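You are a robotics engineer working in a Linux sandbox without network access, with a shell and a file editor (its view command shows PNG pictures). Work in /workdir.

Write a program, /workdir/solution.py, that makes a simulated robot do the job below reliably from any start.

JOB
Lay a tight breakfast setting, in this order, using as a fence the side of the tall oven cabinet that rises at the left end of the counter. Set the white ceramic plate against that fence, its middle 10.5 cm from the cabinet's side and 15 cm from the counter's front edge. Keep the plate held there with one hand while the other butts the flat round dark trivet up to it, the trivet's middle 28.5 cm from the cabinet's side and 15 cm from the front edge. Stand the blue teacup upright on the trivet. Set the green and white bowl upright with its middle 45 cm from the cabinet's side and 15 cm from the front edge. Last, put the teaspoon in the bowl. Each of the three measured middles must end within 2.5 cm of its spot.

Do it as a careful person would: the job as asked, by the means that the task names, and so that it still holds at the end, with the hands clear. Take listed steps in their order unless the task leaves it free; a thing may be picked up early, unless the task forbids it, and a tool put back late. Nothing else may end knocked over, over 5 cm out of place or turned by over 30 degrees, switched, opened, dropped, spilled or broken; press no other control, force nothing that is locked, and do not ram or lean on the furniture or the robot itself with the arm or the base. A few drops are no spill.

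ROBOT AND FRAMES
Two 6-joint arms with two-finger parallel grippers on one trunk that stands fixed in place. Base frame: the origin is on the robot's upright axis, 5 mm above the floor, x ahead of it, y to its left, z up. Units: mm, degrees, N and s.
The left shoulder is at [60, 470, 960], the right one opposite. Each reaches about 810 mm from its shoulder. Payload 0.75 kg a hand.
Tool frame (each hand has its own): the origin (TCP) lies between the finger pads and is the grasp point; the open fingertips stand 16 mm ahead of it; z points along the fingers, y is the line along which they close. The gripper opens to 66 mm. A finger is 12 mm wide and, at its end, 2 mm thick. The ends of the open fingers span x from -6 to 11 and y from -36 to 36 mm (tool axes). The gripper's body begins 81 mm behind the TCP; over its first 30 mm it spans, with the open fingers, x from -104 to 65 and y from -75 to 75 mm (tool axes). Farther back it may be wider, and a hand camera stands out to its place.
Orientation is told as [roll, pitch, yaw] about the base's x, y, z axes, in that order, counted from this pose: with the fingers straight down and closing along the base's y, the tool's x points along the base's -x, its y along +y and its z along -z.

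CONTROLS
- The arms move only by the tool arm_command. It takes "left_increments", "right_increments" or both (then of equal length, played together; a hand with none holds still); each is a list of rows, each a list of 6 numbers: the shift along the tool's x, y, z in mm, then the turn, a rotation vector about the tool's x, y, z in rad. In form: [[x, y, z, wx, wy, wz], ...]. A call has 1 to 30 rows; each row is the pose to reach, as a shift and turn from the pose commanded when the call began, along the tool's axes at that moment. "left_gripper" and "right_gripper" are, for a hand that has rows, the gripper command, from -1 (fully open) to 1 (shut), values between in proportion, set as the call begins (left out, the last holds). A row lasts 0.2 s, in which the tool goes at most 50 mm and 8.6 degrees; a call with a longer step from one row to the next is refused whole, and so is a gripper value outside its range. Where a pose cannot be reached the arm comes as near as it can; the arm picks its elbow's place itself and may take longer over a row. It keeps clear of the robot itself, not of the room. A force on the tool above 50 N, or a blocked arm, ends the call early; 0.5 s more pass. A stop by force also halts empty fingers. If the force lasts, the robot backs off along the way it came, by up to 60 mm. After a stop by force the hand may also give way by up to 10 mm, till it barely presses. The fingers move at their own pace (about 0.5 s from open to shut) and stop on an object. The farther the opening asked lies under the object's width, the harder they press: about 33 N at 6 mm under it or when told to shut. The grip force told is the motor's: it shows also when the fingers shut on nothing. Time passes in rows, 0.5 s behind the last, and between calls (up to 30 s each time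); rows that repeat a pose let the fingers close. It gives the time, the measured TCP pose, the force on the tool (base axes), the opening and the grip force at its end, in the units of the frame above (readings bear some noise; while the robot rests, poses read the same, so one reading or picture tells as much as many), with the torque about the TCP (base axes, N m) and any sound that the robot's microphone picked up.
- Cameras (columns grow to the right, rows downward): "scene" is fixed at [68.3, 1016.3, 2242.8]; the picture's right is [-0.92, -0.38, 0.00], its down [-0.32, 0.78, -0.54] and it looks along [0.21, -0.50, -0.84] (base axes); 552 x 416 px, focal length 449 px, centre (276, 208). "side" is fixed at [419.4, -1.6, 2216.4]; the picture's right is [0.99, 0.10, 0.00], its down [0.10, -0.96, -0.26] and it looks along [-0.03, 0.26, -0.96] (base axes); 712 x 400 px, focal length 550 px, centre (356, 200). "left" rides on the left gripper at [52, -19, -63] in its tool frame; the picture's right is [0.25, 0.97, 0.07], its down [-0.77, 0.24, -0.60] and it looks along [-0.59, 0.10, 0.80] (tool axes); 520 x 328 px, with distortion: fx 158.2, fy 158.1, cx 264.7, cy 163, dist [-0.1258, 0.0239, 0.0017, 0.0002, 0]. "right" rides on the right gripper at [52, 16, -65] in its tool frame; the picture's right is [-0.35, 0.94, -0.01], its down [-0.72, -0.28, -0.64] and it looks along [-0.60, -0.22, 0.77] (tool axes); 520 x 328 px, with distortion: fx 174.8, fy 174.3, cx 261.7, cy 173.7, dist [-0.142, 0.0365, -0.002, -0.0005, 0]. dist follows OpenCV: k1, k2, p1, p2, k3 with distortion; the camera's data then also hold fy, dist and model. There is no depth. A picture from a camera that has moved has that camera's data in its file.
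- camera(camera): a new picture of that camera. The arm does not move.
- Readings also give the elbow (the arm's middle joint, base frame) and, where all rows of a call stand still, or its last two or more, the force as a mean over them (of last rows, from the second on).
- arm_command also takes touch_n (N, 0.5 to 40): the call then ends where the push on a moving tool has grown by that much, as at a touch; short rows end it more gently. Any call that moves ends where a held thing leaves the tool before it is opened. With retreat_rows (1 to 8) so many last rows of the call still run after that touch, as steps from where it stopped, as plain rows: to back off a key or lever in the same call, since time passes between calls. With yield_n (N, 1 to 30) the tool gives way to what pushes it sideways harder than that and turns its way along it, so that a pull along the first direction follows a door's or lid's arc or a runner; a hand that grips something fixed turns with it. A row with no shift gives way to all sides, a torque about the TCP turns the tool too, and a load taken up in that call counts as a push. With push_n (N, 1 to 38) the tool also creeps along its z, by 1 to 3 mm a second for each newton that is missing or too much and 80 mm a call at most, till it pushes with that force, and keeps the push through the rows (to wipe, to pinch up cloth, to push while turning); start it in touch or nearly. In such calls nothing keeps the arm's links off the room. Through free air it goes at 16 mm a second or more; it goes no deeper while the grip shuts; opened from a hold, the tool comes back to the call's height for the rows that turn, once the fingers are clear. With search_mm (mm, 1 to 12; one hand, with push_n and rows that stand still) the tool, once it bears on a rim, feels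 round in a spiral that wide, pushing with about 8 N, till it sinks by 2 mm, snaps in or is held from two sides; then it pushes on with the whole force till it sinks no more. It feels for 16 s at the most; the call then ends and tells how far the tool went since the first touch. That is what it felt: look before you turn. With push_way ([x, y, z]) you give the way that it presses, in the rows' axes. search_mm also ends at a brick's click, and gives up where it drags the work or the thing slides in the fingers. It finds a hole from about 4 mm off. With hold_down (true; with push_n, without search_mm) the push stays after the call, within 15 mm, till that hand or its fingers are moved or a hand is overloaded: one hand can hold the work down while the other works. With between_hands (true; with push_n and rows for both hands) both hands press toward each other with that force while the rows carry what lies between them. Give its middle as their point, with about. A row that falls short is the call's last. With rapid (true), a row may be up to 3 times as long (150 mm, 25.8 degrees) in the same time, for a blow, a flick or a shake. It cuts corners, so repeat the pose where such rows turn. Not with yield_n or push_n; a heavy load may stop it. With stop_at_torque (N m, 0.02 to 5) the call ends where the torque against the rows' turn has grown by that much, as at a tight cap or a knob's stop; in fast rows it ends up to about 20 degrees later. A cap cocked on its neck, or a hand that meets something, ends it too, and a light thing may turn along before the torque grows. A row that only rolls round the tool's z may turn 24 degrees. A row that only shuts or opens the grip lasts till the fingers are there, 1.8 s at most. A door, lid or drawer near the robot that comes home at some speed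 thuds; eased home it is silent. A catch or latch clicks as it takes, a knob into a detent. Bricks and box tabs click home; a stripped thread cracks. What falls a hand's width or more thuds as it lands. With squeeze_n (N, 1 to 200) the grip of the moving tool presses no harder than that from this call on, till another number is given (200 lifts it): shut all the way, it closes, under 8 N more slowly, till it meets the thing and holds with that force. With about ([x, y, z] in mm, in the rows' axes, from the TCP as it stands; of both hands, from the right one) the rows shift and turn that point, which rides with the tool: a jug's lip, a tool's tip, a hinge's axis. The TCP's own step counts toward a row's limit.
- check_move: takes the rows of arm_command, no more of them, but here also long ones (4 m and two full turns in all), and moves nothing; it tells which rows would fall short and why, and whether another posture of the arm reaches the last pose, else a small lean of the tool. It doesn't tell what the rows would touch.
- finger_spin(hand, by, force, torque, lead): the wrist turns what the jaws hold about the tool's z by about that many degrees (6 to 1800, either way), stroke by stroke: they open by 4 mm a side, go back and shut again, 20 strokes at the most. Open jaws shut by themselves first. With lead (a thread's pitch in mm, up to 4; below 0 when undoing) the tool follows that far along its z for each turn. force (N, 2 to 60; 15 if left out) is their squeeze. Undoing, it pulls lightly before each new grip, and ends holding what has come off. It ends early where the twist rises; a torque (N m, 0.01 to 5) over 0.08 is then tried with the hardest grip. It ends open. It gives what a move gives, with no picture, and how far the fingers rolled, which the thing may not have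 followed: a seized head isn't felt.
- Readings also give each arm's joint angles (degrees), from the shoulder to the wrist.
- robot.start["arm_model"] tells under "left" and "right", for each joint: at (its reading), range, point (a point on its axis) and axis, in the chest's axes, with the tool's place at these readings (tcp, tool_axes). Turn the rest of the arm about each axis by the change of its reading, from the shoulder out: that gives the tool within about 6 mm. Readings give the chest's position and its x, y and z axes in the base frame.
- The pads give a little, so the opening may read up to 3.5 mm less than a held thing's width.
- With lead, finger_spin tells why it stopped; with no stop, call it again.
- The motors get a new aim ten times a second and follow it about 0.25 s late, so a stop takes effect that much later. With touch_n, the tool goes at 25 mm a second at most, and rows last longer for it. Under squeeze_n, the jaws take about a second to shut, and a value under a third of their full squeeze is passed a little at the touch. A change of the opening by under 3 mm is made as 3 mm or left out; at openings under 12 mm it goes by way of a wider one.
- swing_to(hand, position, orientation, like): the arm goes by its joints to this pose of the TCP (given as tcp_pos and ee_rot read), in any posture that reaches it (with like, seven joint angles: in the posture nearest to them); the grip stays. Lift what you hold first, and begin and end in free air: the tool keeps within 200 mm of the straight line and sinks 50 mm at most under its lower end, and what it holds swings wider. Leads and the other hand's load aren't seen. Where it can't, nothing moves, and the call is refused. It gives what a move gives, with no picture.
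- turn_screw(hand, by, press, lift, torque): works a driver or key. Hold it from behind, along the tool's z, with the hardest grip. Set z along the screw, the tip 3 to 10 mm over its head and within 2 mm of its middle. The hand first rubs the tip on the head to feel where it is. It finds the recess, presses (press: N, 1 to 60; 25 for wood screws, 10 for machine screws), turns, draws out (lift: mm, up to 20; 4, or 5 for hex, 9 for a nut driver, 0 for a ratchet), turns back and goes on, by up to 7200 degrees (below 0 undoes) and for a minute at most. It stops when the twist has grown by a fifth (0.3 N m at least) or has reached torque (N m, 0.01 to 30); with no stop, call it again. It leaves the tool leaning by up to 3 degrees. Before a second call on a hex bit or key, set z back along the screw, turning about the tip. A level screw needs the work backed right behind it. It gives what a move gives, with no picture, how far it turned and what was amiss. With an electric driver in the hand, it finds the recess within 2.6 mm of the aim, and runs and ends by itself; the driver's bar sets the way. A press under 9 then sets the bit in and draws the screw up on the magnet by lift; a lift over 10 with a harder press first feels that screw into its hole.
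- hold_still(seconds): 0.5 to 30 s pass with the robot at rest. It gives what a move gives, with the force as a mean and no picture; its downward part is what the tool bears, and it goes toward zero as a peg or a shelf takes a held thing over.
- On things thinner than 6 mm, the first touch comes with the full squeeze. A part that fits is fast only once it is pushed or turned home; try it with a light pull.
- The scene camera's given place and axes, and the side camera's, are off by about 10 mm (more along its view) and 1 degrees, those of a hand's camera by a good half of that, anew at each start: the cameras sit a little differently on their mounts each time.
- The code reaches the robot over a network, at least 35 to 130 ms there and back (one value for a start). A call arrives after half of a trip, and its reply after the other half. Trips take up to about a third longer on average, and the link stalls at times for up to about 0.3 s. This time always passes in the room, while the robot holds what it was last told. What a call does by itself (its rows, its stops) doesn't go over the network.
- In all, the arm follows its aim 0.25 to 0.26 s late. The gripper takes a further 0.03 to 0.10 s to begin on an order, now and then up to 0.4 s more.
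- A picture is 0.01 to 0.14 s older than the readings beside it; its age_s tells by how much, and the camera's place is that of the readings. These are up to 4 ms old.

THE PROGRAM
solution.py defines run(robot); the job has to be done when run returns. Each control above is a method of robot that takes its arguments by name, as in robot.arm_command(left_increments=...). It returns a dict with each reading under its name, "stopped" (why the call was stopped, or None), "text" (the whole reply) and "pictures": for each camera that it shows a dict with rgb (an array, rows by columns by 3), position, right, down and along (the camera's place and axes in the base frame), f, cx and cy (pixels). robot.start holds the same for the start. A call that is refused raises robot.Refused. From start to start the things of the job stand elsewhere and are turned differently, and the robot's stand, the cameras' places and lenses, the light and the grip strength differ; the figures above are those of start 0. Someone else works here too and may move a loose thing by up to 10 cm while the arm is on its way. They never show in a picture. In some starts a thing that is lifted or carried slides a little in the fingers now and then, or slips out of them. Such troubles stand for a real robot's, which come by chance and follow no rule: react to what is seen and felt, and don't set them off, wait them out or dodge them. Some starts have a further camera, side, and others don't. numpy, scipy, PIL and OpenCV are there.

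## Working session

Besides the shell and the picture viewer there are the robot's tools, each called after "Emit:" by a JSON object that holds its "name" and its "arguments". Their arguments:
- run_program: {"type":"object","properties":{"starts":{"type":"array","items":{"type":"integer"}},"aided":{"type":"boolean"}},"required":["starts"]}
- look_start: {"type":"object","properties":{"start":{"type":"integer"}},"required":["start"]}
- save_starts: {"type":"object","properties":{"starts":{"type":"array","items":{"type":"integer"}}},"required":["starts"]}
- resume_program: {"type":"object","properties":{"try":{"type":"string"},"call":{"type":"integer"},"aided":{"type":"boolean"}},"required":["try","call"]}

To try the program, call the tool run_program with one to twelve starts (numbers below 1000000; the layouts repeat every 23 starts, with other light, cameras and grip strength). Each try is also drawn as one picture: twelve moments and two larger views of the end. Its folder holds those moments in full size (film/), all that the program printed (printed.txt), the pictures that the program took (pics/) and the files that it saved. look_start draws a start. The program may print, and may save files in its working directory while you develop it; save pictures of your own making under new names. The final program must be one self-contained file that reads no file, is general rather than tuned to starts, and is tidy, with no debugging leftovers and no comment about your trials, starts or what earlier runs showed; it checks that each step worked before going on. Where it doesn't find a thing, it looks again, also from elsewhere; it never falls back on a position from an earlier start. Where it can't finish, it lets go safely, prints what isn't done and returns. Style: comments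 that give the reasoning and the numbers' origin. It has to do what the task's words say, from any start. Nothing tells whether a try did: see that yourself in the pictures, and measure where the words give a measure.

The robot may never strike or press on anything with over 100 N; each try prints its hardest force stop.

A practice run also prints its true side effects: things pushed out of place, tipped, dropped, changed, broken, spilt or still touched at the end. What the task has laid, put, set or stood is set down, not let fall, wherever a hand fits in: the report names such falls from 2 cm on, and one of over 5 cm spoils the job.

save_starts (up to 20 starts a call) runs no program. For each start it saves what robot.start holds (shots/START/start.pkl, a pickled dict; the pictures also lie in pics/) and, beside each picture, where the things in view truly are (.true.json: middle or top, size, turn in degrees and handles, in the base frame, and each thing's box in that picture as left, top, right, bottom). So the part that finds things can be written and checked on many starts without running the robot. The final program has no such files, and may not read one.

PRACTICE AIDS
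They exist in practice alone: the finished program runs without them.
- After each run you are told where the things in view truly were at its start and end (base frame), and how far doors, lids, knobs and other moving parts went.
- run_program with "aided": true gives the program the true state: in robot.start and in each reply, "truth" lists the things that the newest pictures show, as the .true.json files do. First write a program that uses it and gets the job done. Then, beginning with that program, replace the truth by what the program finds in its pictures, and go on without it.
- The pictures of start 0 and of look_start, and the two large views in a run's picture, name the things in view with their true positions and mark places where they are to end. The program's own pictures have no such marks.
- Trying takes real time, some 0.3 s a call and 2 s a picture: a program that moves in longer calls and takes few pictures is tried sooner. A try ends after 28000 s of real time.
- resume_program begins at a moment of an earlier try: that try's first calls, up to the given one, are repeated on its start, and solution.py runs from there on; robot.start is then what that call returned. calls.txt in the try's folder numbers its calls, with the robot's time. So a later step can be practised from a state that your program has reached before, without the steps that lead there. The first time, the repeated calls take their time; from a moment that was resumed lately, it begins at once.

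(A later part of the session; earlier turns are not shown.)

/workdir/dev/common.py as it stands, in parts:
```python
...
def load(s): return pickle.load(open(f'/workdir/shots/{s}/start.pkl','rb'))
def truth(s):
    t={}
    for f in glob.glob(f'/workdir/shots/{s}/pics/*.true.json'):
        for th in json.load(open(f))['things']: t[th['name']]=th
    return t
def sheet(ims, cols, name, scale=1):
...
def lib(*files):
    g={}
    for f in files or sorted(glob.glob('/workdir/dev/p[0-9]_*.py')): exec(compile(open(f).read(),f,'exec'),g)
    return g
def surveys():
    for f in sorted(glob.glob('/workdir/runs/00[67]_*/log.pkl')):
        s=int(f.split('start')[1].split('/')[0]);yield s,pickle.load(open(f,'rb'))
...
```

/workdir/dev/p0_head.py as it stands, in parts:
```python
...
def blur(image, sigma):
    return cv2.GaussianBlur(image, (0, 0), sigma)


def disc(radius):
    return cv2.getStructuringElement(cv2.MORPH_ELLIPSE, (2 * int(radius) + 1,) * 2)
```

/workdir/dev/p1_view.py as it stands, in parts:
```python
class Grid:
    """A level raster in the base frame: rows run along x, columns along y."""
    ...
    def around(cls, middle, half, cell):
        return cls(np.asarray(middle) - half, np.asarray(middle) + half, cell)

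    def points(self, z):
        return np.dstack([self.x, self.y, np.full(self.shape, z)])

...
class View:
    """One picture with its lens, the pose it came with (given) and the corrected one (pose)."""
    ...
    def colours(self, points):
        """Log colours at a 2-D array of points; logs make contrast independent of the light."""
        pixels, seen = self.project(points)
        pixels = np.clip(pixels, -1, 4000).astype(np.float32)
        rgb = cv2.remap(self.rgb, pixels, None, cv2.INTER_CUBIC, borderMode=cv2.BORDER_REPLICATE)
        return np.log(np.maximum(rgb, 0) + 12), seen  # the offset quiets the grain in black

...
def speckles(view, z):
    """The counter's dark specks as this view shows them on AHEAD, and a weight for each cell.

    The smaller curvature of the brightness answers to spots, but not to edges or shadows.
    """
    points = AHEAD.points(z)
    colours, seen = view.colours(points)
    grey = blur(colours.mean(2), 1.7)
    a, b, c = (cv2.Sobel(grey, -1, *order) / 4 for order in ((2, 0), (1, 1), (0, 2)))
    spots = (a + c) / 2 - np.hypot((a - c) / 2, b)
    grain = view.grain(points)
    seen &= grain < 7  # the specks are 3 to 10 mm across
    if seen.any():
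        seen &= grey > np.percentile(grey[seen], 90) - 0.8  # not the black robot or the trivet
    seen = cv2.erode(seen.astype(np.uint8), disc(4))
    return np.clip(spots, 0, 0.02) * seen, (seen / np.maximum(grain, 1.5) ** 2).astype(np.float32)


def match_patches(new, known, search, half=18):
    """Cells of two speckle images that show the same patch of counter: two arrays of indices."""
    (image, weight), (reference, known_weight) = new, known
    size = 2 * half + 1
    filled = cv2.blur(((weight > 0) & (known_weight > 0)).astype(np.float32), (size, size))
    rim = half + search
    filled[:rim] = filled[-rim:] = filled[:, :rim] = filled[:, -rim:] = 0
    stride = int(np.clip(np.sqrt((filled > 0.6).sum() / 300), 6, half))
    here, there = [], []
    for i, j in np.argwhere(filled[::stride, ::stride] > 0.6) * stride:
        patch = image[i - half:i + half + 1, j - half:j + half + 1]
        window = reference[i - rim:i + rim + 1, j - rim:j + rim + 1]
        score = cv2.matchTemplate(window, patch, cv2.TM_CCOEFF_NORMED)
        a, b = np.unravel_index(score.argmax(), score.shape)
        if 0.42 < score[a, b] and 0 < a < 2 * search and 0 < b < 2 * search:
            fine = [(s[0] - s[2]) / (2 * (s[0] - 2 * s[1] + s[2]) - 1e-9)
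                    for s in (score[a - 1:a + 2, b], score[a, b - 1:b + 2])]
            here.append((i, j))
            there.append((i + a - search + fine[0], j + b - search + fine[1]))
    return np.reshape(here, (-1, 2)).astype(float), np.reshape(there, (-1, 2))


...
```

```bash
cd /workdir/dev; python3 - <<'E'
s=open('p1_view.py').read()
s=s.replace("blur(colours.mean(2), 1.7)","blur(colours.mean(2), 2.0)")
a=s.index("    seen = cv2.erode(seen.astype(np.uint8), disc(4))");b=s.index("def match_patches")
s=s[:a]+'''    seen = cv2.erode(seen.astype(np.float32), disc(4))
    spots = np.clip(spots, -0.0012, 0.0075)  # so that no single strong spot decides a match
    spots -= blur(spots * seen, 8) / np.maximum(blur(seen, 8), 1e-3)
    return 100 * spots * seen, (seen / np.maximum(grain, 1.5) ** 2).astype(np.float32)


'''+s[b:]
s=s.replace("half=18","half=17")
open('p1_view.py','w').write(s)
E
cat >> common.py <<'E'
def regviews(G):
    reg={s:(z,p) for s,z,p in pickle.load(open('/workdir/dev/reg.pkl','rb'))}
    for s,L in surveys():
        z,P=reg[s]
        views=[G['View'](c,p) for tag,c,p,_ in L[4:] if (tag=='look' or c in('scene','side'))]
        for v,p in zip(views,P): v.pose=p
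        yield s,z,views
def show(v,P):
    c,seen=v.colours(P);return (np.clip(np.exp(c)-12,0,255)*seen[...,None]).astype(np.uint8)
E
cat > t10.py <<'E'
from common import *
G=lib();globals().update(G)
ims=[]
for s,z,views in regviews(G):
    if s not in (0,19,11,4,7,6): continue
    t=truth(s)
    for n,h,half,vs in (('teacup',62,85,(0,1,3,4)),('cereal bowl',None,110,(0,1,4)),('side plate',20,130,(0,2,3)),('teaspoon',5,90,(0,1,4))):
        g=Grid.around(np.array(t[n]['centre']),half,half/70)
        for i in vs: ims.append(show(views[i],g.points(z+(h or t[n]['size'][2])))[::-1,::-1])
sheet(ims,13,'v/a.png')
ims=[]
for s in range(40):
    t=truth(s);d=load(s);c=np.array(t['teaspoon']['centre'])
    for n in('side','scene'): ims.append(show(View(n,d['pictures'][n]),Grid.around(c,100,1.8).points(c[2]))[::-1,::-1])
sheet(ims,16,'v/b.png')
E
python3 t10.py
```

```text
(no output)
```

View /workdir/dev/v/a.png

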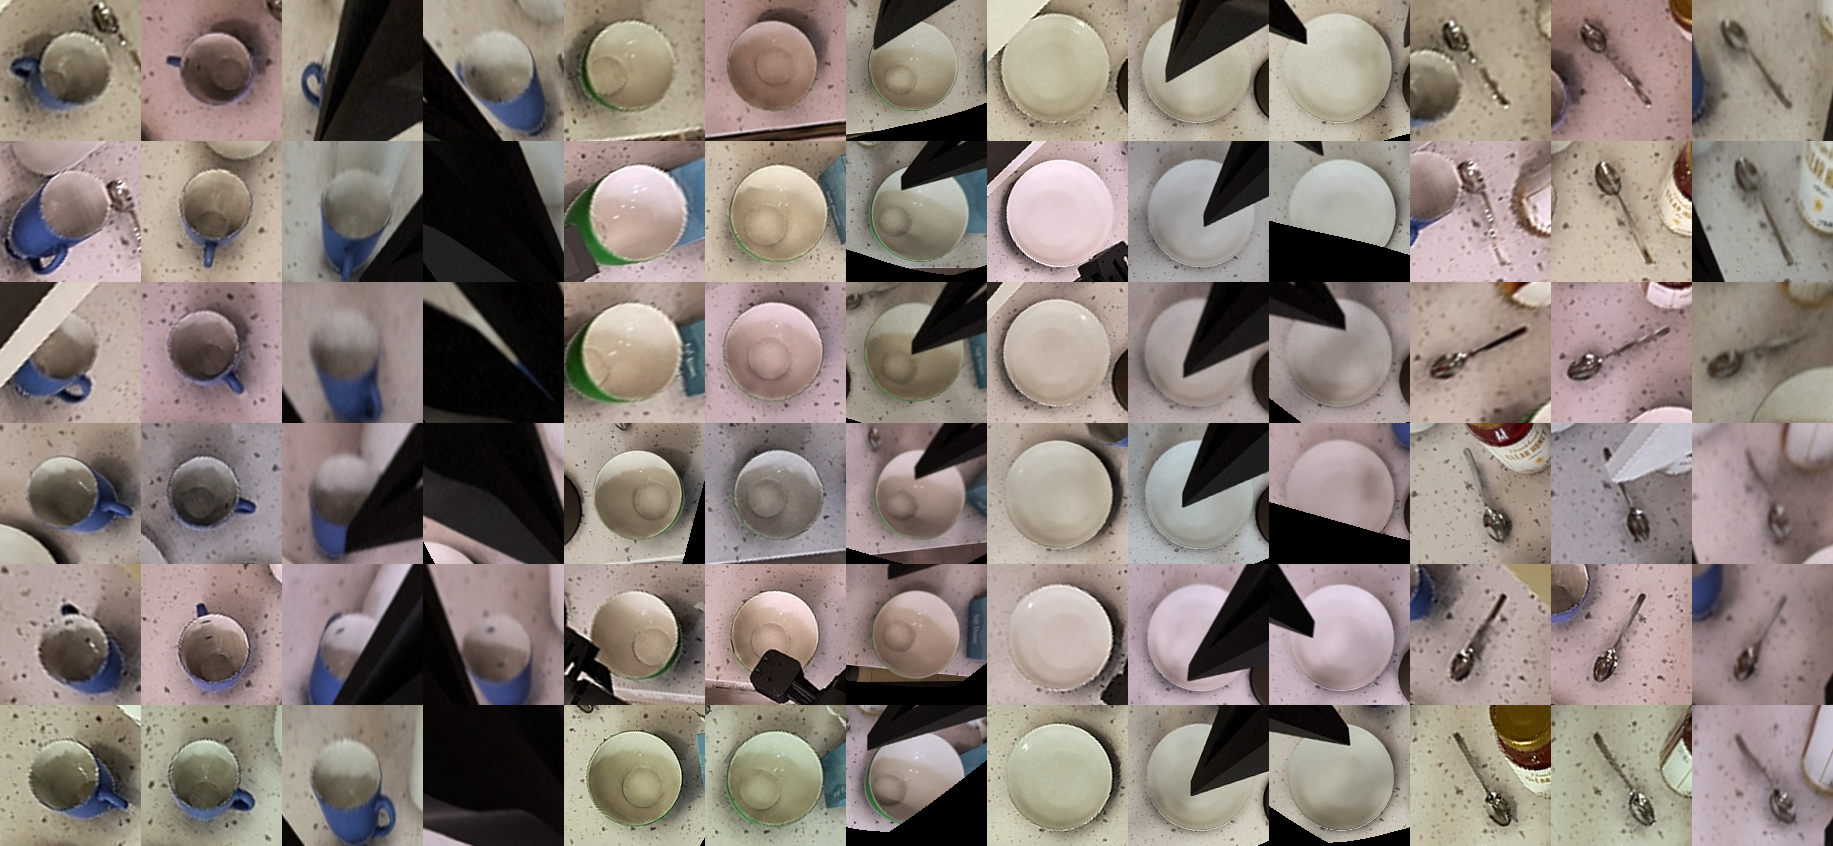

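View /workdir/dev/v/b.png

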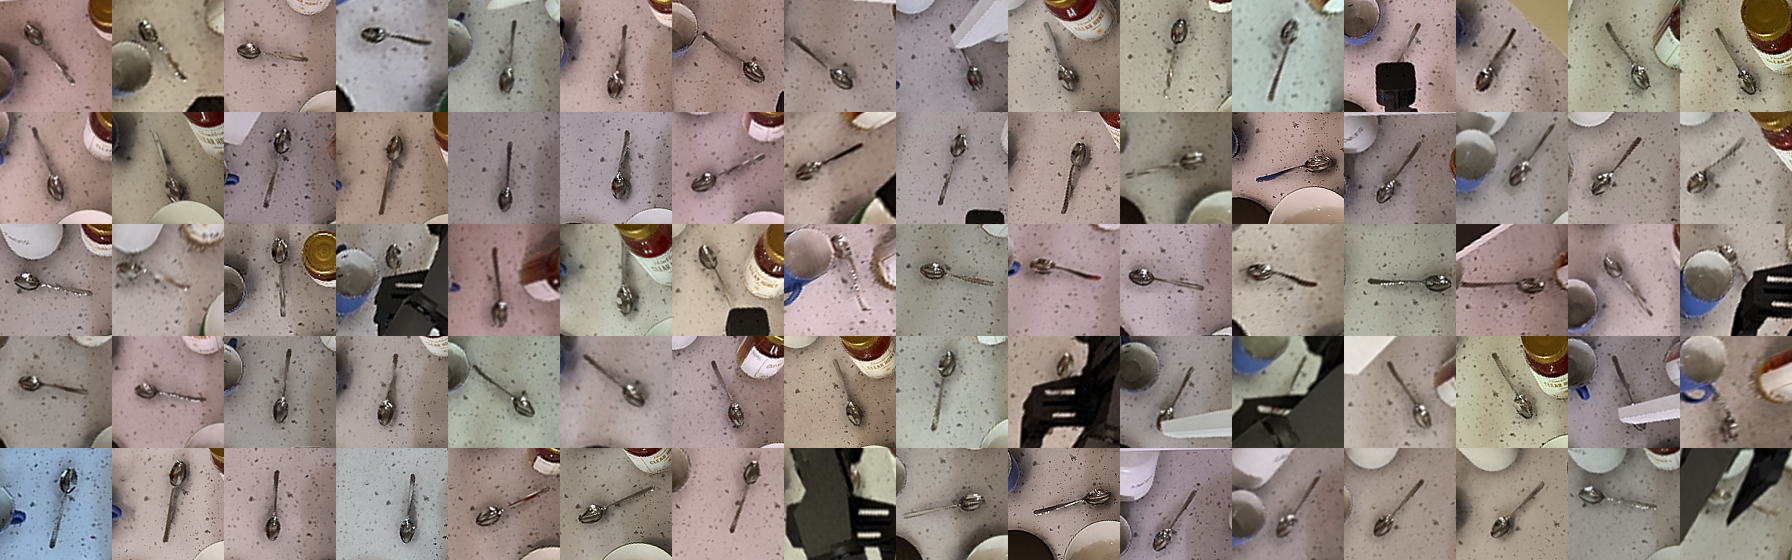

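```bash
cd /workdir; ls; ls dev runs; cat dev/p0_head.py dev/p1_view.py
```

```text
dev
pics
runs
shots
solution.py
start0
dev:
common.py
e1.py
e2.py
e3.py
e4.py
p0_head.py
p1_view.py
reg.pkl
t1.py
t10.py
t2.py
t3.py
t4.py
t5.py
t6.py
t7.py
t8.py
t9.py
v
xlib.py

runs:
003_start33
004_start4
005_start13
006_start0
006_start19
006_start33
007_start11
007_start13
007_start14
007_start16
007_start18
007_start2
007_start35
007_start4
007_start5
007_start6
007_start7
007_start8
008_start36
import itertools

import cv2
import numpy as np
from scipy import ndimage
from scipy.optimize import least_squares
from scipy.spatial.transform import Rotation

UP = np.array([0.0, 0.0, 1.0])
FINGERS_DOWN = np.diag([-1.0, 1.0, -1.0])  # tool axes at roll = pitch = yaw = 0


def unit(v):
    return np.asarray(v, float) / np.linalg.norm(v)


def heading(degrees):
    return np.array([np.cos(np.radians(degrees)), np.sin(np.radians(degrees)), 0.0])


def azimuth(v):
    return float(np.degrees(np.arctan2(v[1], v[0])))


def turn(axis, degrees):
    return Rotation.from_rotvec(unit(axis) * np.radians(degrees)).as_matrix()


def flat(v):
    return np.array([v[0], v[1], 0.0])


def pose(position, axes):
    matrix = np.eye(4)
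    matrix[:3, :3], matrix[:3, 3] = axes, position
    return matrix


def shifted(matrix, by):
    return pose(matrix[:3, 3] + by, matrix[:3, :3])


def nudged(matrix, step):
    """The pose shifted by step[:3] (mm) and turned on the spot by step[3:] (degrees)."""
    spin = Rotation.from_rotvec(np.radians(step[3:])).as_matrix()
    return pose(matrix[:3, 3] + step[:3], spin @ matrix[:3, :3])


def difference(a, b):
    """The step that nudges pose b onto pose a."""
    spin = Rotation.from_matrix(a[:3, :3] @ b[:3, :3].T).as_rotvec()
    return np.r_[a[:3, 3] - b[:3, 3], np.degrees(spin)]


def apply(matrix, points):
    return np.asarray(points) @ matrix[:3, :3].T + matrix[:3, 3]


def blur(image, sigma):
    return cv2.GaussianBlur(image, (0, 0), sigma)


def disc(radius):
    return cv2.getStructuringElement(cv2.MORPH_ELLIPSE, (2 * int(radius) + 1,) * 2)


class Grid:
    """A level raster in the base frame: rows run along x, columns along y."""

    def __init__(self, low, high, cell):
        self.low, self.cell = np.array(low[:2], float), cell
        self.x, self.y = np.meshgrid(np.arange(low[0], high[0] + cell / 2, cell),
                                     np.arange(low[1], high[1] + cell / 2, cell), indexing="ij")
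        self.shape = self.x.shape

    @classmethod
    def around(cls, middle, half, cell):
        return cls(np.asarray(middle) - half, np.asarray(middle) + half, cell)

    def points(self, z):
        return np.dstack([self.x, self.y, np.full(self.shape, z)])

    def place(self, index):
        return self.low + self.cell * np.asarray(index, float)

    def sample(self, image, points):
        index = (np.asarray(points)[..., :2] - self.low) / self.cell
        return ndimage.map_coordinates(image, np.moveaxis(index, -1, 0), order=1, mode="nearest")


# All that lies ahead of the robot and within either arm's reach.
AHEAD = Grid((120, -900), (1000, 1100), 2.0)


class View:
    """One picture with its lens, the pose it came with (given) and the corrected one (pose)."""

    def __init__(self, name, picture):
        self.name, self.on_hand = name, name in ("left", "right")
        self.rgb = np.asarray(picture["rgb"], np.float32)
        self.focal = np.array([picture["f"], picture.get("fy", picture["f"])])
        self.centre = np.array([picture["cx"], picture["cy"]]) - 0.5  # pixel middles at integers
        self.dist = np.array(picture.get("dist", np.zeros(5)), float)
        axes = np.column_stack([picture["right"], picture["down"], picture["along"]])
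        self.given = pose(picture["position"], Rotation.from_matrix(axes).as_matrix())
        self.pose = self.given.copy()
        # How far the given pose may be off (mm and degrees), from the robot's description.
        self.doubt = np.repeat([7.0, 2.5] if self.on_hand else [10.0, 0.7], 3)

    def project(self, points):
        """Pixels of base-frame points, and which of them fall in the picture."""
        local = (points - self.pose[:3, 3]) @ self.pose[:3, :3]
        depth = np.maximum(local[..., 2], 1.0)
        x, y = local[..., 0] / depth, local[..., 1] / depth
        k1, k2, p1, p2, k3 = self.dist
        r2 = x * x + y * y
        gain = 1 + r2 * (k1 + r2 * (k2 + r2 * k3))
        pixels = np.stack([x * gain + 2 * p1 * x * y + p2 * (r2 + 2 * x * x),
                           y * gain + 2 * p2 * x * y + p1 * (r2 + 2 * y * y)], -1)
        pixels = pixels * self.focal + self.centre
        # Far off the axis the lens polynomial folds back into the picture.
        seen = (r2 < 6) & (1 + r2 * (3 * k1 + 5 * k2 * r2) > 0.2) & (local[..., 2] > 1)
        rows, columns = self.rgb.shape[:2]
        seen &= (pixels[..., 0] >= 0) & (pixels[..., 0] <= columns - 1)
        seen &= (pixels[..., 1] >= 0) & (pixels[..., 1] <= rows - 1)
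        return pixels, seen

    def colours(self, points):
        """Log colours at a 2-D array of points; logs make contrast independent of the light."""
        pixels, seen = self.project(points)
        pixels = np.clip(pixels, -1, 4000).astype(np.float32)
        rgb = cv2.remap(self.rgb, pixels, None, cv2.INTER_CUBIC, borderMode=cv2.BORDER_REPLICATE)
        return np.log(np.maximum(rgb, 0) + 12), seen  # the offset quiets the grain in black

    def rays(self, points):
        """Unit directions to base-frame points, in the camera's own axes."""
        local = (points - self.pose[:3, 3]) @ self.pose[:3, :3]
        return local / np.linalg.norm(local, axis=-1, keepdims=True)

    def grain(self, points):
        """Roughly how many mm of a level surface one pixel covers at these points."""
        offset = points - self.pose[:3, 3]
        depth = np.maximum(offset @ self.pose[:3, 2], 1.0)
        slant = np.linalg.norm(offset, axis=-1) / np.maximum(-offset[..., 2], 1.0)
        return depth * slant / self.focal[0]


def on_level(camera, rays, z):
    """Where rays (in the axes of a camera pose) meet the height z."""
    ways = rays @ camera[:3, :3].T
    return camera[:3, 3] + ways * ((z - camera[2, 3]) / np.minimum(ways[..., 2:], -1e-3))


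def speckles(view, z):
    """The counter's dark specks as this view shows them on AHEAD, and a weight for each cell.

    The smaller curvature of the brightness answers to spots, but not to edges or shadows.
    """
    points = AHEAD.points(z)
    colours, seen = view.colours(points)
    grey = blur(colours.mean(2), 2.0)
    a, b, c = (cv2.Sobel(grey, -1, *order) / 4 for order in ((2, 0), (1, 1), (0, 2)))
    spots = (a + c) / 2 - np.hypot((a - c) / 2, b)
    grain = view.grain(points)
    seen &= grain < 7  # the specks are 3 to 10 mm across
    if seen.any():
        seen &= grey > np.percentile(grey[seen], 90) - 0.8  # not the black robot or the trivet
    seen = cv2.erode(seen.astype(np.float32), disc(4))
    spots = np.clip(spots, -0.0012, 0.0075)  # so that no single strong spot decides a match
    spots -= blur(spots * seen, 8) / np.maximum(blur(seen, 8), 1e-3)
    return 100 * spots * seen, (seen / np.maximum(grain, 1.5) ** 2).astype(np.float32)


def match_patches(new, known, search, half=17):
    """Cells of two speckle images that show the same patch of counter: two arrays of indices."""
    (image, weight), (reference, known_weight) = new, known
    size = 2 * half + 1
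    filled = cv2.blur(((weight > 0) & (known_weight > 0)).astype(np.float32), (size, size))
    rim = half + search
    filled[:rim] = filled[-rim:] = filled[:, :rim] = filled[:, -rim:] = 0
    stride = int(np.clip(np.sqrt((filled > 0.6).sum() / 300), 6, half))
    here, there = [], []
    for i, j in np.argwhere(filled[::stride, ::stride] > 0.6) * stride:
        patch = image[i - half:i + half + 1, j - half:j + half + 1]
        window = reference[i - rim:i + rim + 1, j - rim:j + rim + 1]
        score = cv2.matchTemplate(window, patch, cv2.TM_CCOEFF_NORMED)
        a, b = np.unravel_index(score.argmax(), score.shape)
        if 0.42 < score[a, b] and 0 < a < 2 * search and 0 < b < 2 * search:
            fine = [(s[0] - s[2]) / (2 * (s[0] - 2 * s[1] + s[2]) - 1e-9)
                    for s in (score[a - 1:a + 2, b], score[a, b - 1:b + 2])]
            here.append((i, j))
            there.append((i + a - search + fine[0], j + b - search + fine[1]))
    return np.reshape(here, (-1, 2)).astype(float), np.reshape(there, (-1, 2))


class SpeckleMap:
    """The counter's speckle pattern, gathered from this start's pictures.

    Matching a picture to it gives the camera's true pose over the counter, and so the hand's.
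    """

    def __init__(self, z):
        self.z = z
        self.clear()

    def clear(self):
        self.total, self.weight = np.zeros((2, *AHEAD.shape), np.float32)

    def add(self, view):
        image, weight = speckles(view, self.z)
        self.total += image * weight
        self.weight += weight

    def lift(self, index):
        return np.c_[AHEAD.place(index), np.full(len(index), self.z)]

    def align(self, view, search):
        """One round of matching and pose fitting; gives the number of patches that agree."""
        known = self.total / np.maximum(self.weight, 1e-6), self.weight
        here, there = match_patches(speckles(view, self.z), known, search)
        if len(here) < 10:
            return 0
        _, agree = cv2.findHomography(here, there, cv2.RANSAC, 2.0 if search > 8 else 1.0)
        agree = agree.ravel() > 0
        if agree.sum() < 10:
            return 0
        rays, targets = view.rays(self.lift(here[agree])), self.lift(there[agree])
        weight = 1 / np.maximum(view.grain(targets), 1.0)[:, None]

        def misfit(step):
            miss = on_level(nudged(view.given, step), rays, self.z) - targets
            return np.r_[(miss[:, :2] * weight).ravel(), step / view.doubt]

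        fit = least_squares(misfit, difference(view.pose, view.given), loss="soft_l1")
        view.pose = nudged(view.given, fit.x)
        return int((np.hypot(*fit.fun[:-6].reshape(-1, 2).T) < 1.5).sum())

    def locate(self, view, heights=(0,)):
        """Correct the view's pose; False if the pattern isn't recognised in it."""
        guess, best = view.pose, (0, view.pose)
        for yaw, height in itertools.product((0, 5, -5), heights):
            view.pose = nudged(guess, np.array([0, 0, height, 0, 0, yaw]))
            count = self.align(view, 28) and self.align(view, 8) and self.align(view, 3)
            plausible = np.all(np.abs(difference(view.pose, view.given)) < 4 * view.doubt + [0, 0, 2 * max(heights), 0, 0, 0])
            if plausible and count > best[0]:
                best = count, view.pose
            if best[0] >= 50:
                break
        view.count = best[0]
        view.pose = best[1] if best[0] >= 25 else guess
        return best[0] >= 25

    def adjust(self, views):
        """Fit all poses and the counter's height together, so that their errors average out."""
        images = [speckles(view, self.z) for view in views]
        pairs = []
        for a, b in itertools.combinations(range(len(views)), 2):
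            here, there = (self.lift(index) for index in match_patches(images[a], images[b], 3))
            if len(here) >= 10:
                grain = np.hypot(views[a].grain(here), views[b].grain(there))[:, None]
                pairs.append((a, b, views[a].rays(here), views[b].rays(there), grain))
        if not pairs:
            return
        mean_height = np.mean([view.pose[2, 3] for view in views]) - self.z

        def misfit(x):
            steps, z = x[:-1].reshape(-1, 6), x[-1]
            poses = [nudged(view.given, step) for view, step in zip(views, steps)]
            # Dividing by the scale keeps the fit from shrinking the scene to shrink its misses.
            scale = (np.mean([p[2, 3] for p in poses]) - z) / mean_height
            miss = np.concatenate([(on_level(poses[a], ra, z) - on_level(poses[b], rb, z))[:, :2] / grain
                                   for a, b, ra, rb, grain in pairs]).ravel() * 2 / scale
            return np.r_[miss / (1 + miss * miss) ** 0.35, (steps / [view.doubt for view in views]).ravel()]

        start = np.r_[np.ravel([difference(view.pose, view.given) for view in views]), self.z]
        x = least_squares(misfit, start, x_scale="jac", max_nfev=40).x
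        self.z = x[-1]
        self.clear()
        for view, step in zip(views, x[:-1].reshape(-1, 6)):
            view.pose = nudged(view.given, step)
            self.add(view)


def spot_trivet(view, z):
    """The trivet in one uncorrected view, as (score, place): a dark disc with light all round."""
    grid = Grid((150, -800), (850, 900), 4.0)
    colours, seen = view.colours(grid.points(z + 10))
    grey = np.where(seen, blur(colours.mean(2), 0.8), np.nan)
    pad = 32
    padded = np.pad(grey, pad, constant_values=np.nan)

    def at(radius, degrees):
        i, j = np.round(heading(degrees)[:2] * radius / grid.cell).astype(int) + pad
        return padded[i:i + grid.shape[0], j:j + grid.shape[1]]

    best = (0.0, None)
    for radius in (66, 75, 84):  # the height is only guessed, so the size is too
        votes = [np.clip((at(radius + 13, a) - np.fmax(at(radius - 13, a), at(radius / 3, a))) / 0.6, -0.5, 1)
                 for a in range(0, 360, 15)]
        score = blur(np.nan_to_num(votes).mean(0), 1.0)
        index = np.unravel_index(score.argmax(), grid.shape)
        if score[index] > best[0]:
            best = float(score[index]), np.r_[grid.place(index), z]
    return best
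```

```bash
cd /workdir; cat dev/common.py dev/xlib.py dev/e3.py; cat dev/t6.py dev/t8.py
```

```text
import pickle, json, glob, numpy as np, cv2
def load(s): return pickle.load(open(f'/workdir/shots/{s}/start.pkl','rb'))
def truth(s):
    t={}
    for f in glob.glob(f'/workdir/shots/{s}/pics/*.true.json'):
        for th in json.load(open(f))['things']: t[th['name']]=th
    return t
def sheet(ims, cols, name, scale=1):
    h=max(i.shape[0] for i in ims); w=max(i.shape[1] for i in ims)
    rows=(len(ims)+cols-1)//cols
    S=np.zeros((rows*h,cols*w,3),np.uint8)
    for k,i in enumerate(ims):
        if i.ndim==2: i=np.dstack([i]*3)
        S[k//cols*h:k//cols*h+i.shape[0],k%cols*w:k%cols*w+i.shape[1]]=i
    if scale!=1: S=cv2.resize(S,None,fx=scale,fy=scale,interpolation=cv2.INTER_AREA if scale<1 else cv2.INTER_CUBIC)
    cv2.imwrite(name,S[:,:,::-1])
def frame(t):
    c=t['back counter']; k=c['size'][0]/600; a=np.radians(c['yaw'])
    U=np.array([np.cos(a),np.sin(a)]);V=np.array([-U[1],U[0]])
    O=np.array(c['top'][:2])-340*k*U-250*k*V
    return O,U,V,c['top'][2],k
def lib(*files):
    g={}
    for f in files or sorted(glob.glob('/workdir/dev/p[0-9]_*.py')): exec(compile(open(f).read(),f,'exec'),g)
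    return g
def surveys():
    for f in sorted(glob.glob('/workdir/runs/00[67]_*/log.pkl')):
        s=int(f.split('start')[1].split('/')[0]);yield s,pickle.load(open(f,'rb'))
np.set_printoptions(precision=1,suppress=True,linewidth=200)
def regviews(G):
    reg={s:(z,p) for s,z,p in pickle.load(open('/workdir/dev/reg.pkl','rb'))}
    for s,L in surveys():
        z,P=reg[s]
        views=[G['View'](c,p) for tag,c,p,_ in L[4:] if (tag=='look' or c in('scene','side'))]
        for v,p in zip(views,P): v.pose=p
        yield s,z,views
def show(v,P):
    c,seen=v.colours(P);return (np.clip(np.exp(c)-12,0,255)*seen[...,None]).astype(np.uint8)
import numpy as np, pickle
from scipy.spatial.transform import Rotation as Ro
DOWN=np.diag([-1.,1,-1])
np.set_printoptions(precision=1,suppress=True,linewidth=200)
def att(az,tilt,roll=0):
    # fingers lean by tilt toward azimuth az; roll about the fingers
    return Ro.from_euler('ZYZ',[az,-tilt,roll],degrees=True).as_matrix()@DOWN
class X:
    def __init__(s,robot):
        s.r=robot;s.last=robot.start;s.log=[];s.moves=[];s.verbose=False;s.T={}
        s.upd(robot.start)
        for c,p in robot.start['pictures'].items(): s.log.append(('start',c,p,{k:v for k,v in robot.start.items() if k!='pictures'}))
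        s.cmd={h:s.pose(h) for h in('left','right')}
    def upd(s,r):
        if 'left_tcp_pos' in r: s.last=r
        tr=r.get('truth')
        if tr:
            for t in (tr['things'] if isinstance(tr,dict) else tr): s.T[t['name']]=t
    def pose(s,h): return np.array(s.last[h+'_tcp_pos']),Ro.from_euler('xyz',s.last[h+'_ee_rot'],degrees=True).as_matrix()@DOWN
    def frame(s):
        c=s.T['back counter']; k=c['size'][0]/600; a=np.radians(c['yaw'])
        U=np.array([np.cos(a),np.sin(a),0]);V=np.array([-U[1],U[0],0])
        return np.array(c['top'])-340*k*U-250*k*V,U,V
    def go(s,h,p,R=None,step=35,grip=None,tag='',hold=0,rel=False,**kw):
        p0,R0=s.pose(h) if rel else s.cmd[h];p=np.array(p,float)
        if R is None:R=R0
        d=R0.T@(p-p0);w=Ro.from_matrix(R0.T@R).as_rotvec()
        n=int(max(1,np.ceil(np.linalg.norm(d)/step),np.ceil(np.linalg.norm(w)/0.13)))
        n=min(28,int(n*1.5)+2);rows=[list(np.r_[d,w]*(lambda t:t*t*(3-2*t))((i+1)/n)) for i in range(n)];rows+=[rows[-1]]*hold
        a={h+'_increments':rows,**kw}
        if grip is not None:a[h+'_gripper']=grip
        before=s.pose(h);r=s.r.arm_command(**a);s.upd(r)
        q,Q=s.pose(h)
        pc,Rc=s.cmd[h]
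        s.cmd[h]=(q,Q) if r['stopped'] else (pc+Rc@d,Rc@Ro.from_rotvec(w).as_matrix())
        s.moves.append((h,before,s.cmd[h],(q,Q),r[h+'_force'],r[h+'_ft_torque'],r[h+'_joint angles'],r['stopped']))
        if r['stopped'] or np.linalg.norm(q-p)>18 or s.verbose: print(tag,h,'t',r['time'],'at',q,'err',q-p,np.degrees(Ro.from_matrix(Q@R.T).as_rotvec()),'F',r[h+'_force'],'open',r[h+'_opening'],r[h+'_finger_force'],'J',np.round(r[h+'_joint angles']),r['stopped'] or '')
        return r
    def snap(s,tag,*cams):
        for c in cams:
            r=s.r.camera(camera=c);s.upd(r)
            s.log.append((tag,c,r['pictures'][c],{**{k:v for k,v in s.last.items() if k!='pictures'},'T':dict(s.T)}))
        return r
    def save(s): pickle.dump(s.moves,open('moves.pkl','wb'));pickle.dump(s.log,open('log.pkl','wb'))
L1,L2,L3=np.hypot(300,60),300.,199.8
def ik(h,p,R,flip=False):
    S=np.array([60,470. if h=='left' else -470,960]);w=p-L3*R[:,2]-S
    a=np.arctan2(w[1],w[0]);r=np.hypot(*w[:2]);d=np.linalg.norm(w)
    up=np.arctan2(r,w[2])-np.arccos(np.clip((L1**2+d*d-L2**2)/(2*L1*d),-1,1))
    el=np.pi-np.arccos(np.clip((L1**2+L2**2-d*d)/(2*L1*L2),-1,1))
    F=Ro.from_euler('ZY',[a,up+el]).as_matrix()
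    e=Ro.from_matrix(F.T@R).as_euler('ZYZ')
    return np.degrees([a,up,el,*e])
def lag(x,h,tag=''):
    q=ik(h,*x.pose(h));print('    ',tag,'q',q,'lag',np.round(ik(h,*x.cmd[h])-q,2).tolist())
def run(robot):
    x=X(robot)
    try:
        O,U,V=x.frame();Z=np.array([0,0,1.])
        W=lambda u,v,z:O+u*U+v*V+z*Z
        def park(h):
            sg=1 if h=='left' else -1
            x.go(h,[175,sg*250,1150],att(-sg*55,0),tag='park')
        for h,sg in(('left',1),('right',-1)):
            p,R=x.pose(h)
            if sg*p[1]>330:
                if p[2]<1000: p=np.array([185,p[1],1000]);x.go(h,p,tag='up')
                p=np.array([150 if sg*p[1]>560 else 190,p[1],p[2]]);x.go(h,p,tag='back')
                x.go(h,[p[0],p[1],1130],att(-sg*80,0),tag='turn')
                if sg*p[1]>500: x.go(h,[175,sg*470,1130],tag='pass')
            park(h)
        x.snap('park','scene','side','left','right')
        T=np.array(x.T['round trivet']['centre']);T[2]=O[2]
        for h,sg in(('left',1),('right',-1)):
            S=np.array([60,sg*470,960.]);n=0
            for off in ([-50,290,170],[0,110,170],[0,-110,170]):
                p=T+off
                if (p[1]>0)!=(sg>0): continue
                a=np.degrees(np.arctan2(*(p-S)[[1,0]]))
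                for t in range(0,60,5):
                    R=att(a,t)@Ro.from_euler('z',a,degrees=True).as_matrix()
                    q=ik(h,p,R)
                    if q[2]>30 and q[4]<118: break
                x.go(h,p,R,tag='look');x.snap('look',h);n+=1
            if n: park(h)
    finally: x.save()
from common import *
import time,sys
globals().update(lib())
res={}
for noside in (0,1):
  for s,L in surveys():
    t0=time.time();O,U,V,z,k=frame(truth(s))
    views=[View(c,p) for tag,c,p,_ in L[4:] if (tag=='look' or c in('scene','side')) and not(noside and c=='side')]
    hand=[v for v in views if v.on_hand]
    m=SpeckleMap(912.);first=hand[1];m.add(first);done=[first]
    todo=[v for v in views[::-1] if v is not first]
    for rnd in range(2):
      for v in list(todo):
        if m.locate(v,(0,) if v.on_hand else (0,100,-100)): m.add(v);done.append(v);todo.remove(v)
    m.adjust(done);m.adjust(done)
    print(s,f'dz {m.z-z:.1f}',[(v.name,getattr(v,'count',0)) for v in views],f'{time.time()-t0:.1f}s',*[difference(v.pose,v.given) for v in hand if not noside])
    res[s,noside]=(m.z,[v.pose if v in done else None for v in views])
pickle.dump(res,open('reg.pkl','wb'))
from common import *
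G=lib();globals().update(G)
data=[]
for s,L in surveys():
    O,U,V,z,k=frame(truth(s))
    views=[View(c,p) for tag,c,p,_ in L[4:] if (tag=='look' or c in('scene','side'))]
    m=SpeckleMap(z);m.add(views[1]);done=[views[1]]
    for v in views[2:]+views[:1]:
        if m.locate(v): m.add(v);done.append(v)
    m.adjust(done)
    print(s,f'dz {m.z-z:.1f}',[(v.name,getattr(v,'count',0)) for v in views],*[difference(v.pose,v.given) for v in views[2:]])
    data.append((s,m.z,[v.pose for v in views]))
pickle.dump(data,open('reg.pkl','wb'))
```

```bash
cd /workdir; cat dev/e4.py; cat dev/t9.py dev/t10.py; ls dev/v runs/008_start36 runs/008_start36/film; cat shots/1/pics/*side.true.json | head -150
```

```text
def run(robot):
    x=X(robot)
    try:
        O,U,V=x.frame();Z=np.array([0,0,1.])
        W=lambda u,v,z:O+u*U+v*V+z*Z
        h='right'
        for p,A in ((W(560,100,130),att(35,20)),(W(480,250,130),att(36,50))):
            x.go(h,p,A)
            r=np.array([np.cos(.6),np.sin(.6),0]);t=np.cross(Z,r)
            for d in (Z,r,t):
                for k in list(range(-1,-7,-1))+list(range(-5,3))+list(range(1,-1,-1)):
                    q=p+d*k*5
                    rr=robot.arm_command(right_increments=[list(A.T@(q-x.cmd[h][0]))+[0,0,0]]);b=x.pose(h);x.upd(rr);x.cmd[h]=(q,A)
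                    x.moves.append((h,b,x.cmd[h],x.pose(h),rr[h+'_force'],rr[h+'_ft_torque'],0,0))
    finally: x.save()
from common import *
G=lib();globals().update(G)
reg={s:(z,p) for s,z,p in pickle.load(open('reg.pkl','rb'))}
pairs=[]
for s,L in surveys():
    z,P=reg[s];O,U,V,_,k=frame(truth(s))
    views=[View(c,p) for tag,c,p,_ in L[4:] if (tag=='look' or c in('scene','side'))]
    for v,p in zip(views,P): v.pose=p
    def R(v):
        c,seen=v.colours(AHEAD.points(z));return c.mean(2),speckles(v,z)[1],v.grain(AHEAD.points(z))
    for a,b in((3,0),(4,1),(4,3)):
        v=views[a];true=v.pose;v.pose=nudged(true,np.array([0,0,12,2,2,3.]));A=R(v);wrong=v.pose;v.pose=true
        pairs.append((A,R(views[b]),true,wrong,z))
def hess(g,s):
    g=blur(g,s);a,b,c=(cv2.Sobel(g,-1,*o)/4 for o in((2,0),(1,1),(0,2)));return ((a+c)/2-np.hypot((a-c)/2,b))*s*s
def bh(g,s,r):
    g=blur(g,s);return cv2.morphologyEx(g,cv2.MORPH_CLOSE,disc(r))-g
def med(g,s,r):
    g=blur(g,s);u=np.clip((g-3.9)*150,0,255).astype(np.uint8);return cv2.medianBlur(u,r).astype(np.float32)/150+3.9-g
def nz(f,w,cl):
    m=(w>0).astype(np.float32);f=np.clip(f,0,cl);mean=blur(f*m,8)/np.maximum(blur(m,8),1e-3);return (f-mean)*m
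F={'h1.7':lambda g,w:np.clip(hess(g,1.7),0,.06)*(w>0),'h1.7z':lambda g,w:nz(hess(g,1.7),w,.06),'h1.7zc':lambda g,w:nz(hess(g,1.7),w,.025),'h2.2z':lambda g,w:nz(hess(g,2.2),w,.025),'h2.8z':lambda g,w:nz(hess(g,2.8),w,.02),
'h1.7b':lambda g,w:blur(nz(hess(g,1.7),w,.04),1.2),'h2o':lambda g,w:nz(hess(g,2)+.005,w,.035),'bh':lambda g,w:nz(bh(g,1.3,5),w,.1),'med':lambda g,w:nz(med(g,1.3,13),w,.1)}
for n,f in F.items():
  for half in (14,20):
    out=[];bad=[]
    for A,B,true,wrong,z in pairs:
        h,t=match_patches((f(A[0],A[1]).astype(np.float32),A[1]),(f(B[0],B[1]).astype(np.float32),B[1]),28,half)
        m=SpeckleMap(z);p=on_level(true,(m.lift(h)-wrong[:3,3])@wrong[:3,:3],z);ok=np.linalg.norm(p-m.lift(t),axis=1)<5
        out.append(ok.sum());bad.append((~ok).sum())
    print(n,half,np.sort(out)[:8],np.median(out),'bad',np.median(bad))
from common import *
G=lib();globals().update(G)
ims=[]
for s,z,views in regviews(G):
    if s not in (0,19,11,4,7,6): continue
    t=truth(s)
    for n,h,half,vs in (('teacup',62,85,(0,1,3,4)),('cereal bowl',None,110,(0,1,4)),('side plate',20,130,(0,2,3)),('teaspoon',5,90,(0,1,4))):
        g=Grid.around(np.array(t[n]['centre']),half,half/70)
        for i in vs: ims.append(show(views[i],g.points(z+(h or t[n]['size'][2])))[::-1,::-1])
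sheet(ims,13,'v/a.png')
ims=[]
for s in range(40):
    t=truth(s);d=load(s);c=np.array(t['teaspoon']['centre'])
    for n in('side','scene'): ims.append(show(View(n,d['pictures'][n]),Grid.around(c,100,1.8).points(c[2]))[::-1,::-1])
sheet(ims,16,'v/b.png')
dev/v:
a.png
b.png
left_a.png
left_b.png
right_a.png
right_b.png
scene_a.png
scene_b.png
side_a.png
side_b.png

runs/008_start36:
calls.txt
film
film.png
log.pkl
moves.pkl
pics
printed.txt
solution.py

runs/008_start36/film:
00_0s.png
01_5s.png
02_17s.png
03_23s.png
04_28s.png
05_39s.png
06_45s.png
07_56s.png
08_62s.png
09_67s.png
10_79s.png
11_84s.png
{"time_s": 0.0, "things": [{"name": "side plate", "centre": [514.0, 114.0, 931.0], "size": [200.0, 197.0, 20.0], "yaw": -89.0, "tilt": 0, "foot_top_z": [921.0, 941.0], "box": [244, 107, 337, 197]}, {"name": "back counter", "top": [615.0, 76.0, 921.0], "size": [600.0, 440.0], "yaw": -89.0}, {"name": "round trivet", "centre": [468.0, -75.0, 925.0], "size": [150.0, 150.0, 10.0], "yaw": -89.0, "tilt": 0, "foot_top_z": [919.0, 931.0], "box": [332, 168, 402, 237]}, {"name": "teacup", "centre": [688.0, -75.0, 952.0], "size": [112.0, 86.0, 62.0], "yaw": 98.0, "tilt": 0, "foot_top_z": [921.0, 983.0], "handles": [[681.0, -23.0, 961.0]], "box": [374, 82, 427, 124]}, {"name": "cereal bowl", "centre": [461.0, -330.0, 952.0], "size": [140.0, 138.0, 63.0], "yaw": 94.0, "tilt": 0, "foot_top_z": [921.0, 984.0], "box": [450, 206, 519, 275]}, {"name": "teaspoon", "centre": [609.0, -229.0, 927.0], "size": [130.0, 27.0, 13.0], "yaw": 83.0, "tilt": 0, "foot_top_z": [921.0, 934.0], "handles": [[607.0, -247.0, 927.0]], "box": [427, 149, 481, 179]}, {"name": "microwave stop button", "centre": [362.0, 629.0, 1247.0], "handles": [[360.0, 629.0, 1247.0]], "moves": "slides", "axis": [1.0, 0.02, 0.0],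 "now": -0.0, "shut_open": [0.0, 2.0]}, {"name": "microwave start button", "centre": [363.0, 569.0, 1247.0], "handles": [[361.0, 569.0, 1247.0]], "moves": "slides", "axis": [1.0, 0.02, 0.0], "now": -0.0, "shut_open": [0.0, 2.0]}, {"name": "microwave timer dial", "centre": [354.0, 599.0, 1322.0], "handles": [[346.0, 599.0, 1322.0]], "moves": "turns", "axis": [1.0, 0.02, 0.0], "pivot": [363.0, 599.0, 1322.0], "now": 0.0, "shut_open": [0.0, 300.0]}, {"name": "oven temperature dial", "centre": [349.0, 536.0, 949.0], "handles": [[341.0, 535.0, 949.0]], "moves": "turns", "axis": [1.0, 0.02, 0.0], "pivot": [358.0, 536.0, 949.0], "now": 0.0, "shut_open": [0.0, 280.0], "box": [68, 149, 88, 165]}, {"name": "microwave door", "centre": [371.0, 896.0, 1314.0], "handles": [[349.0, 678.0, 1322.0]], "moves": "turns", "axis": [0.0, 0.0, -1.0], "pivot": [357.0, 1113.0, 1159.0], "now": 0.0, "shut_open": [0.0, 95.0]}]}
```

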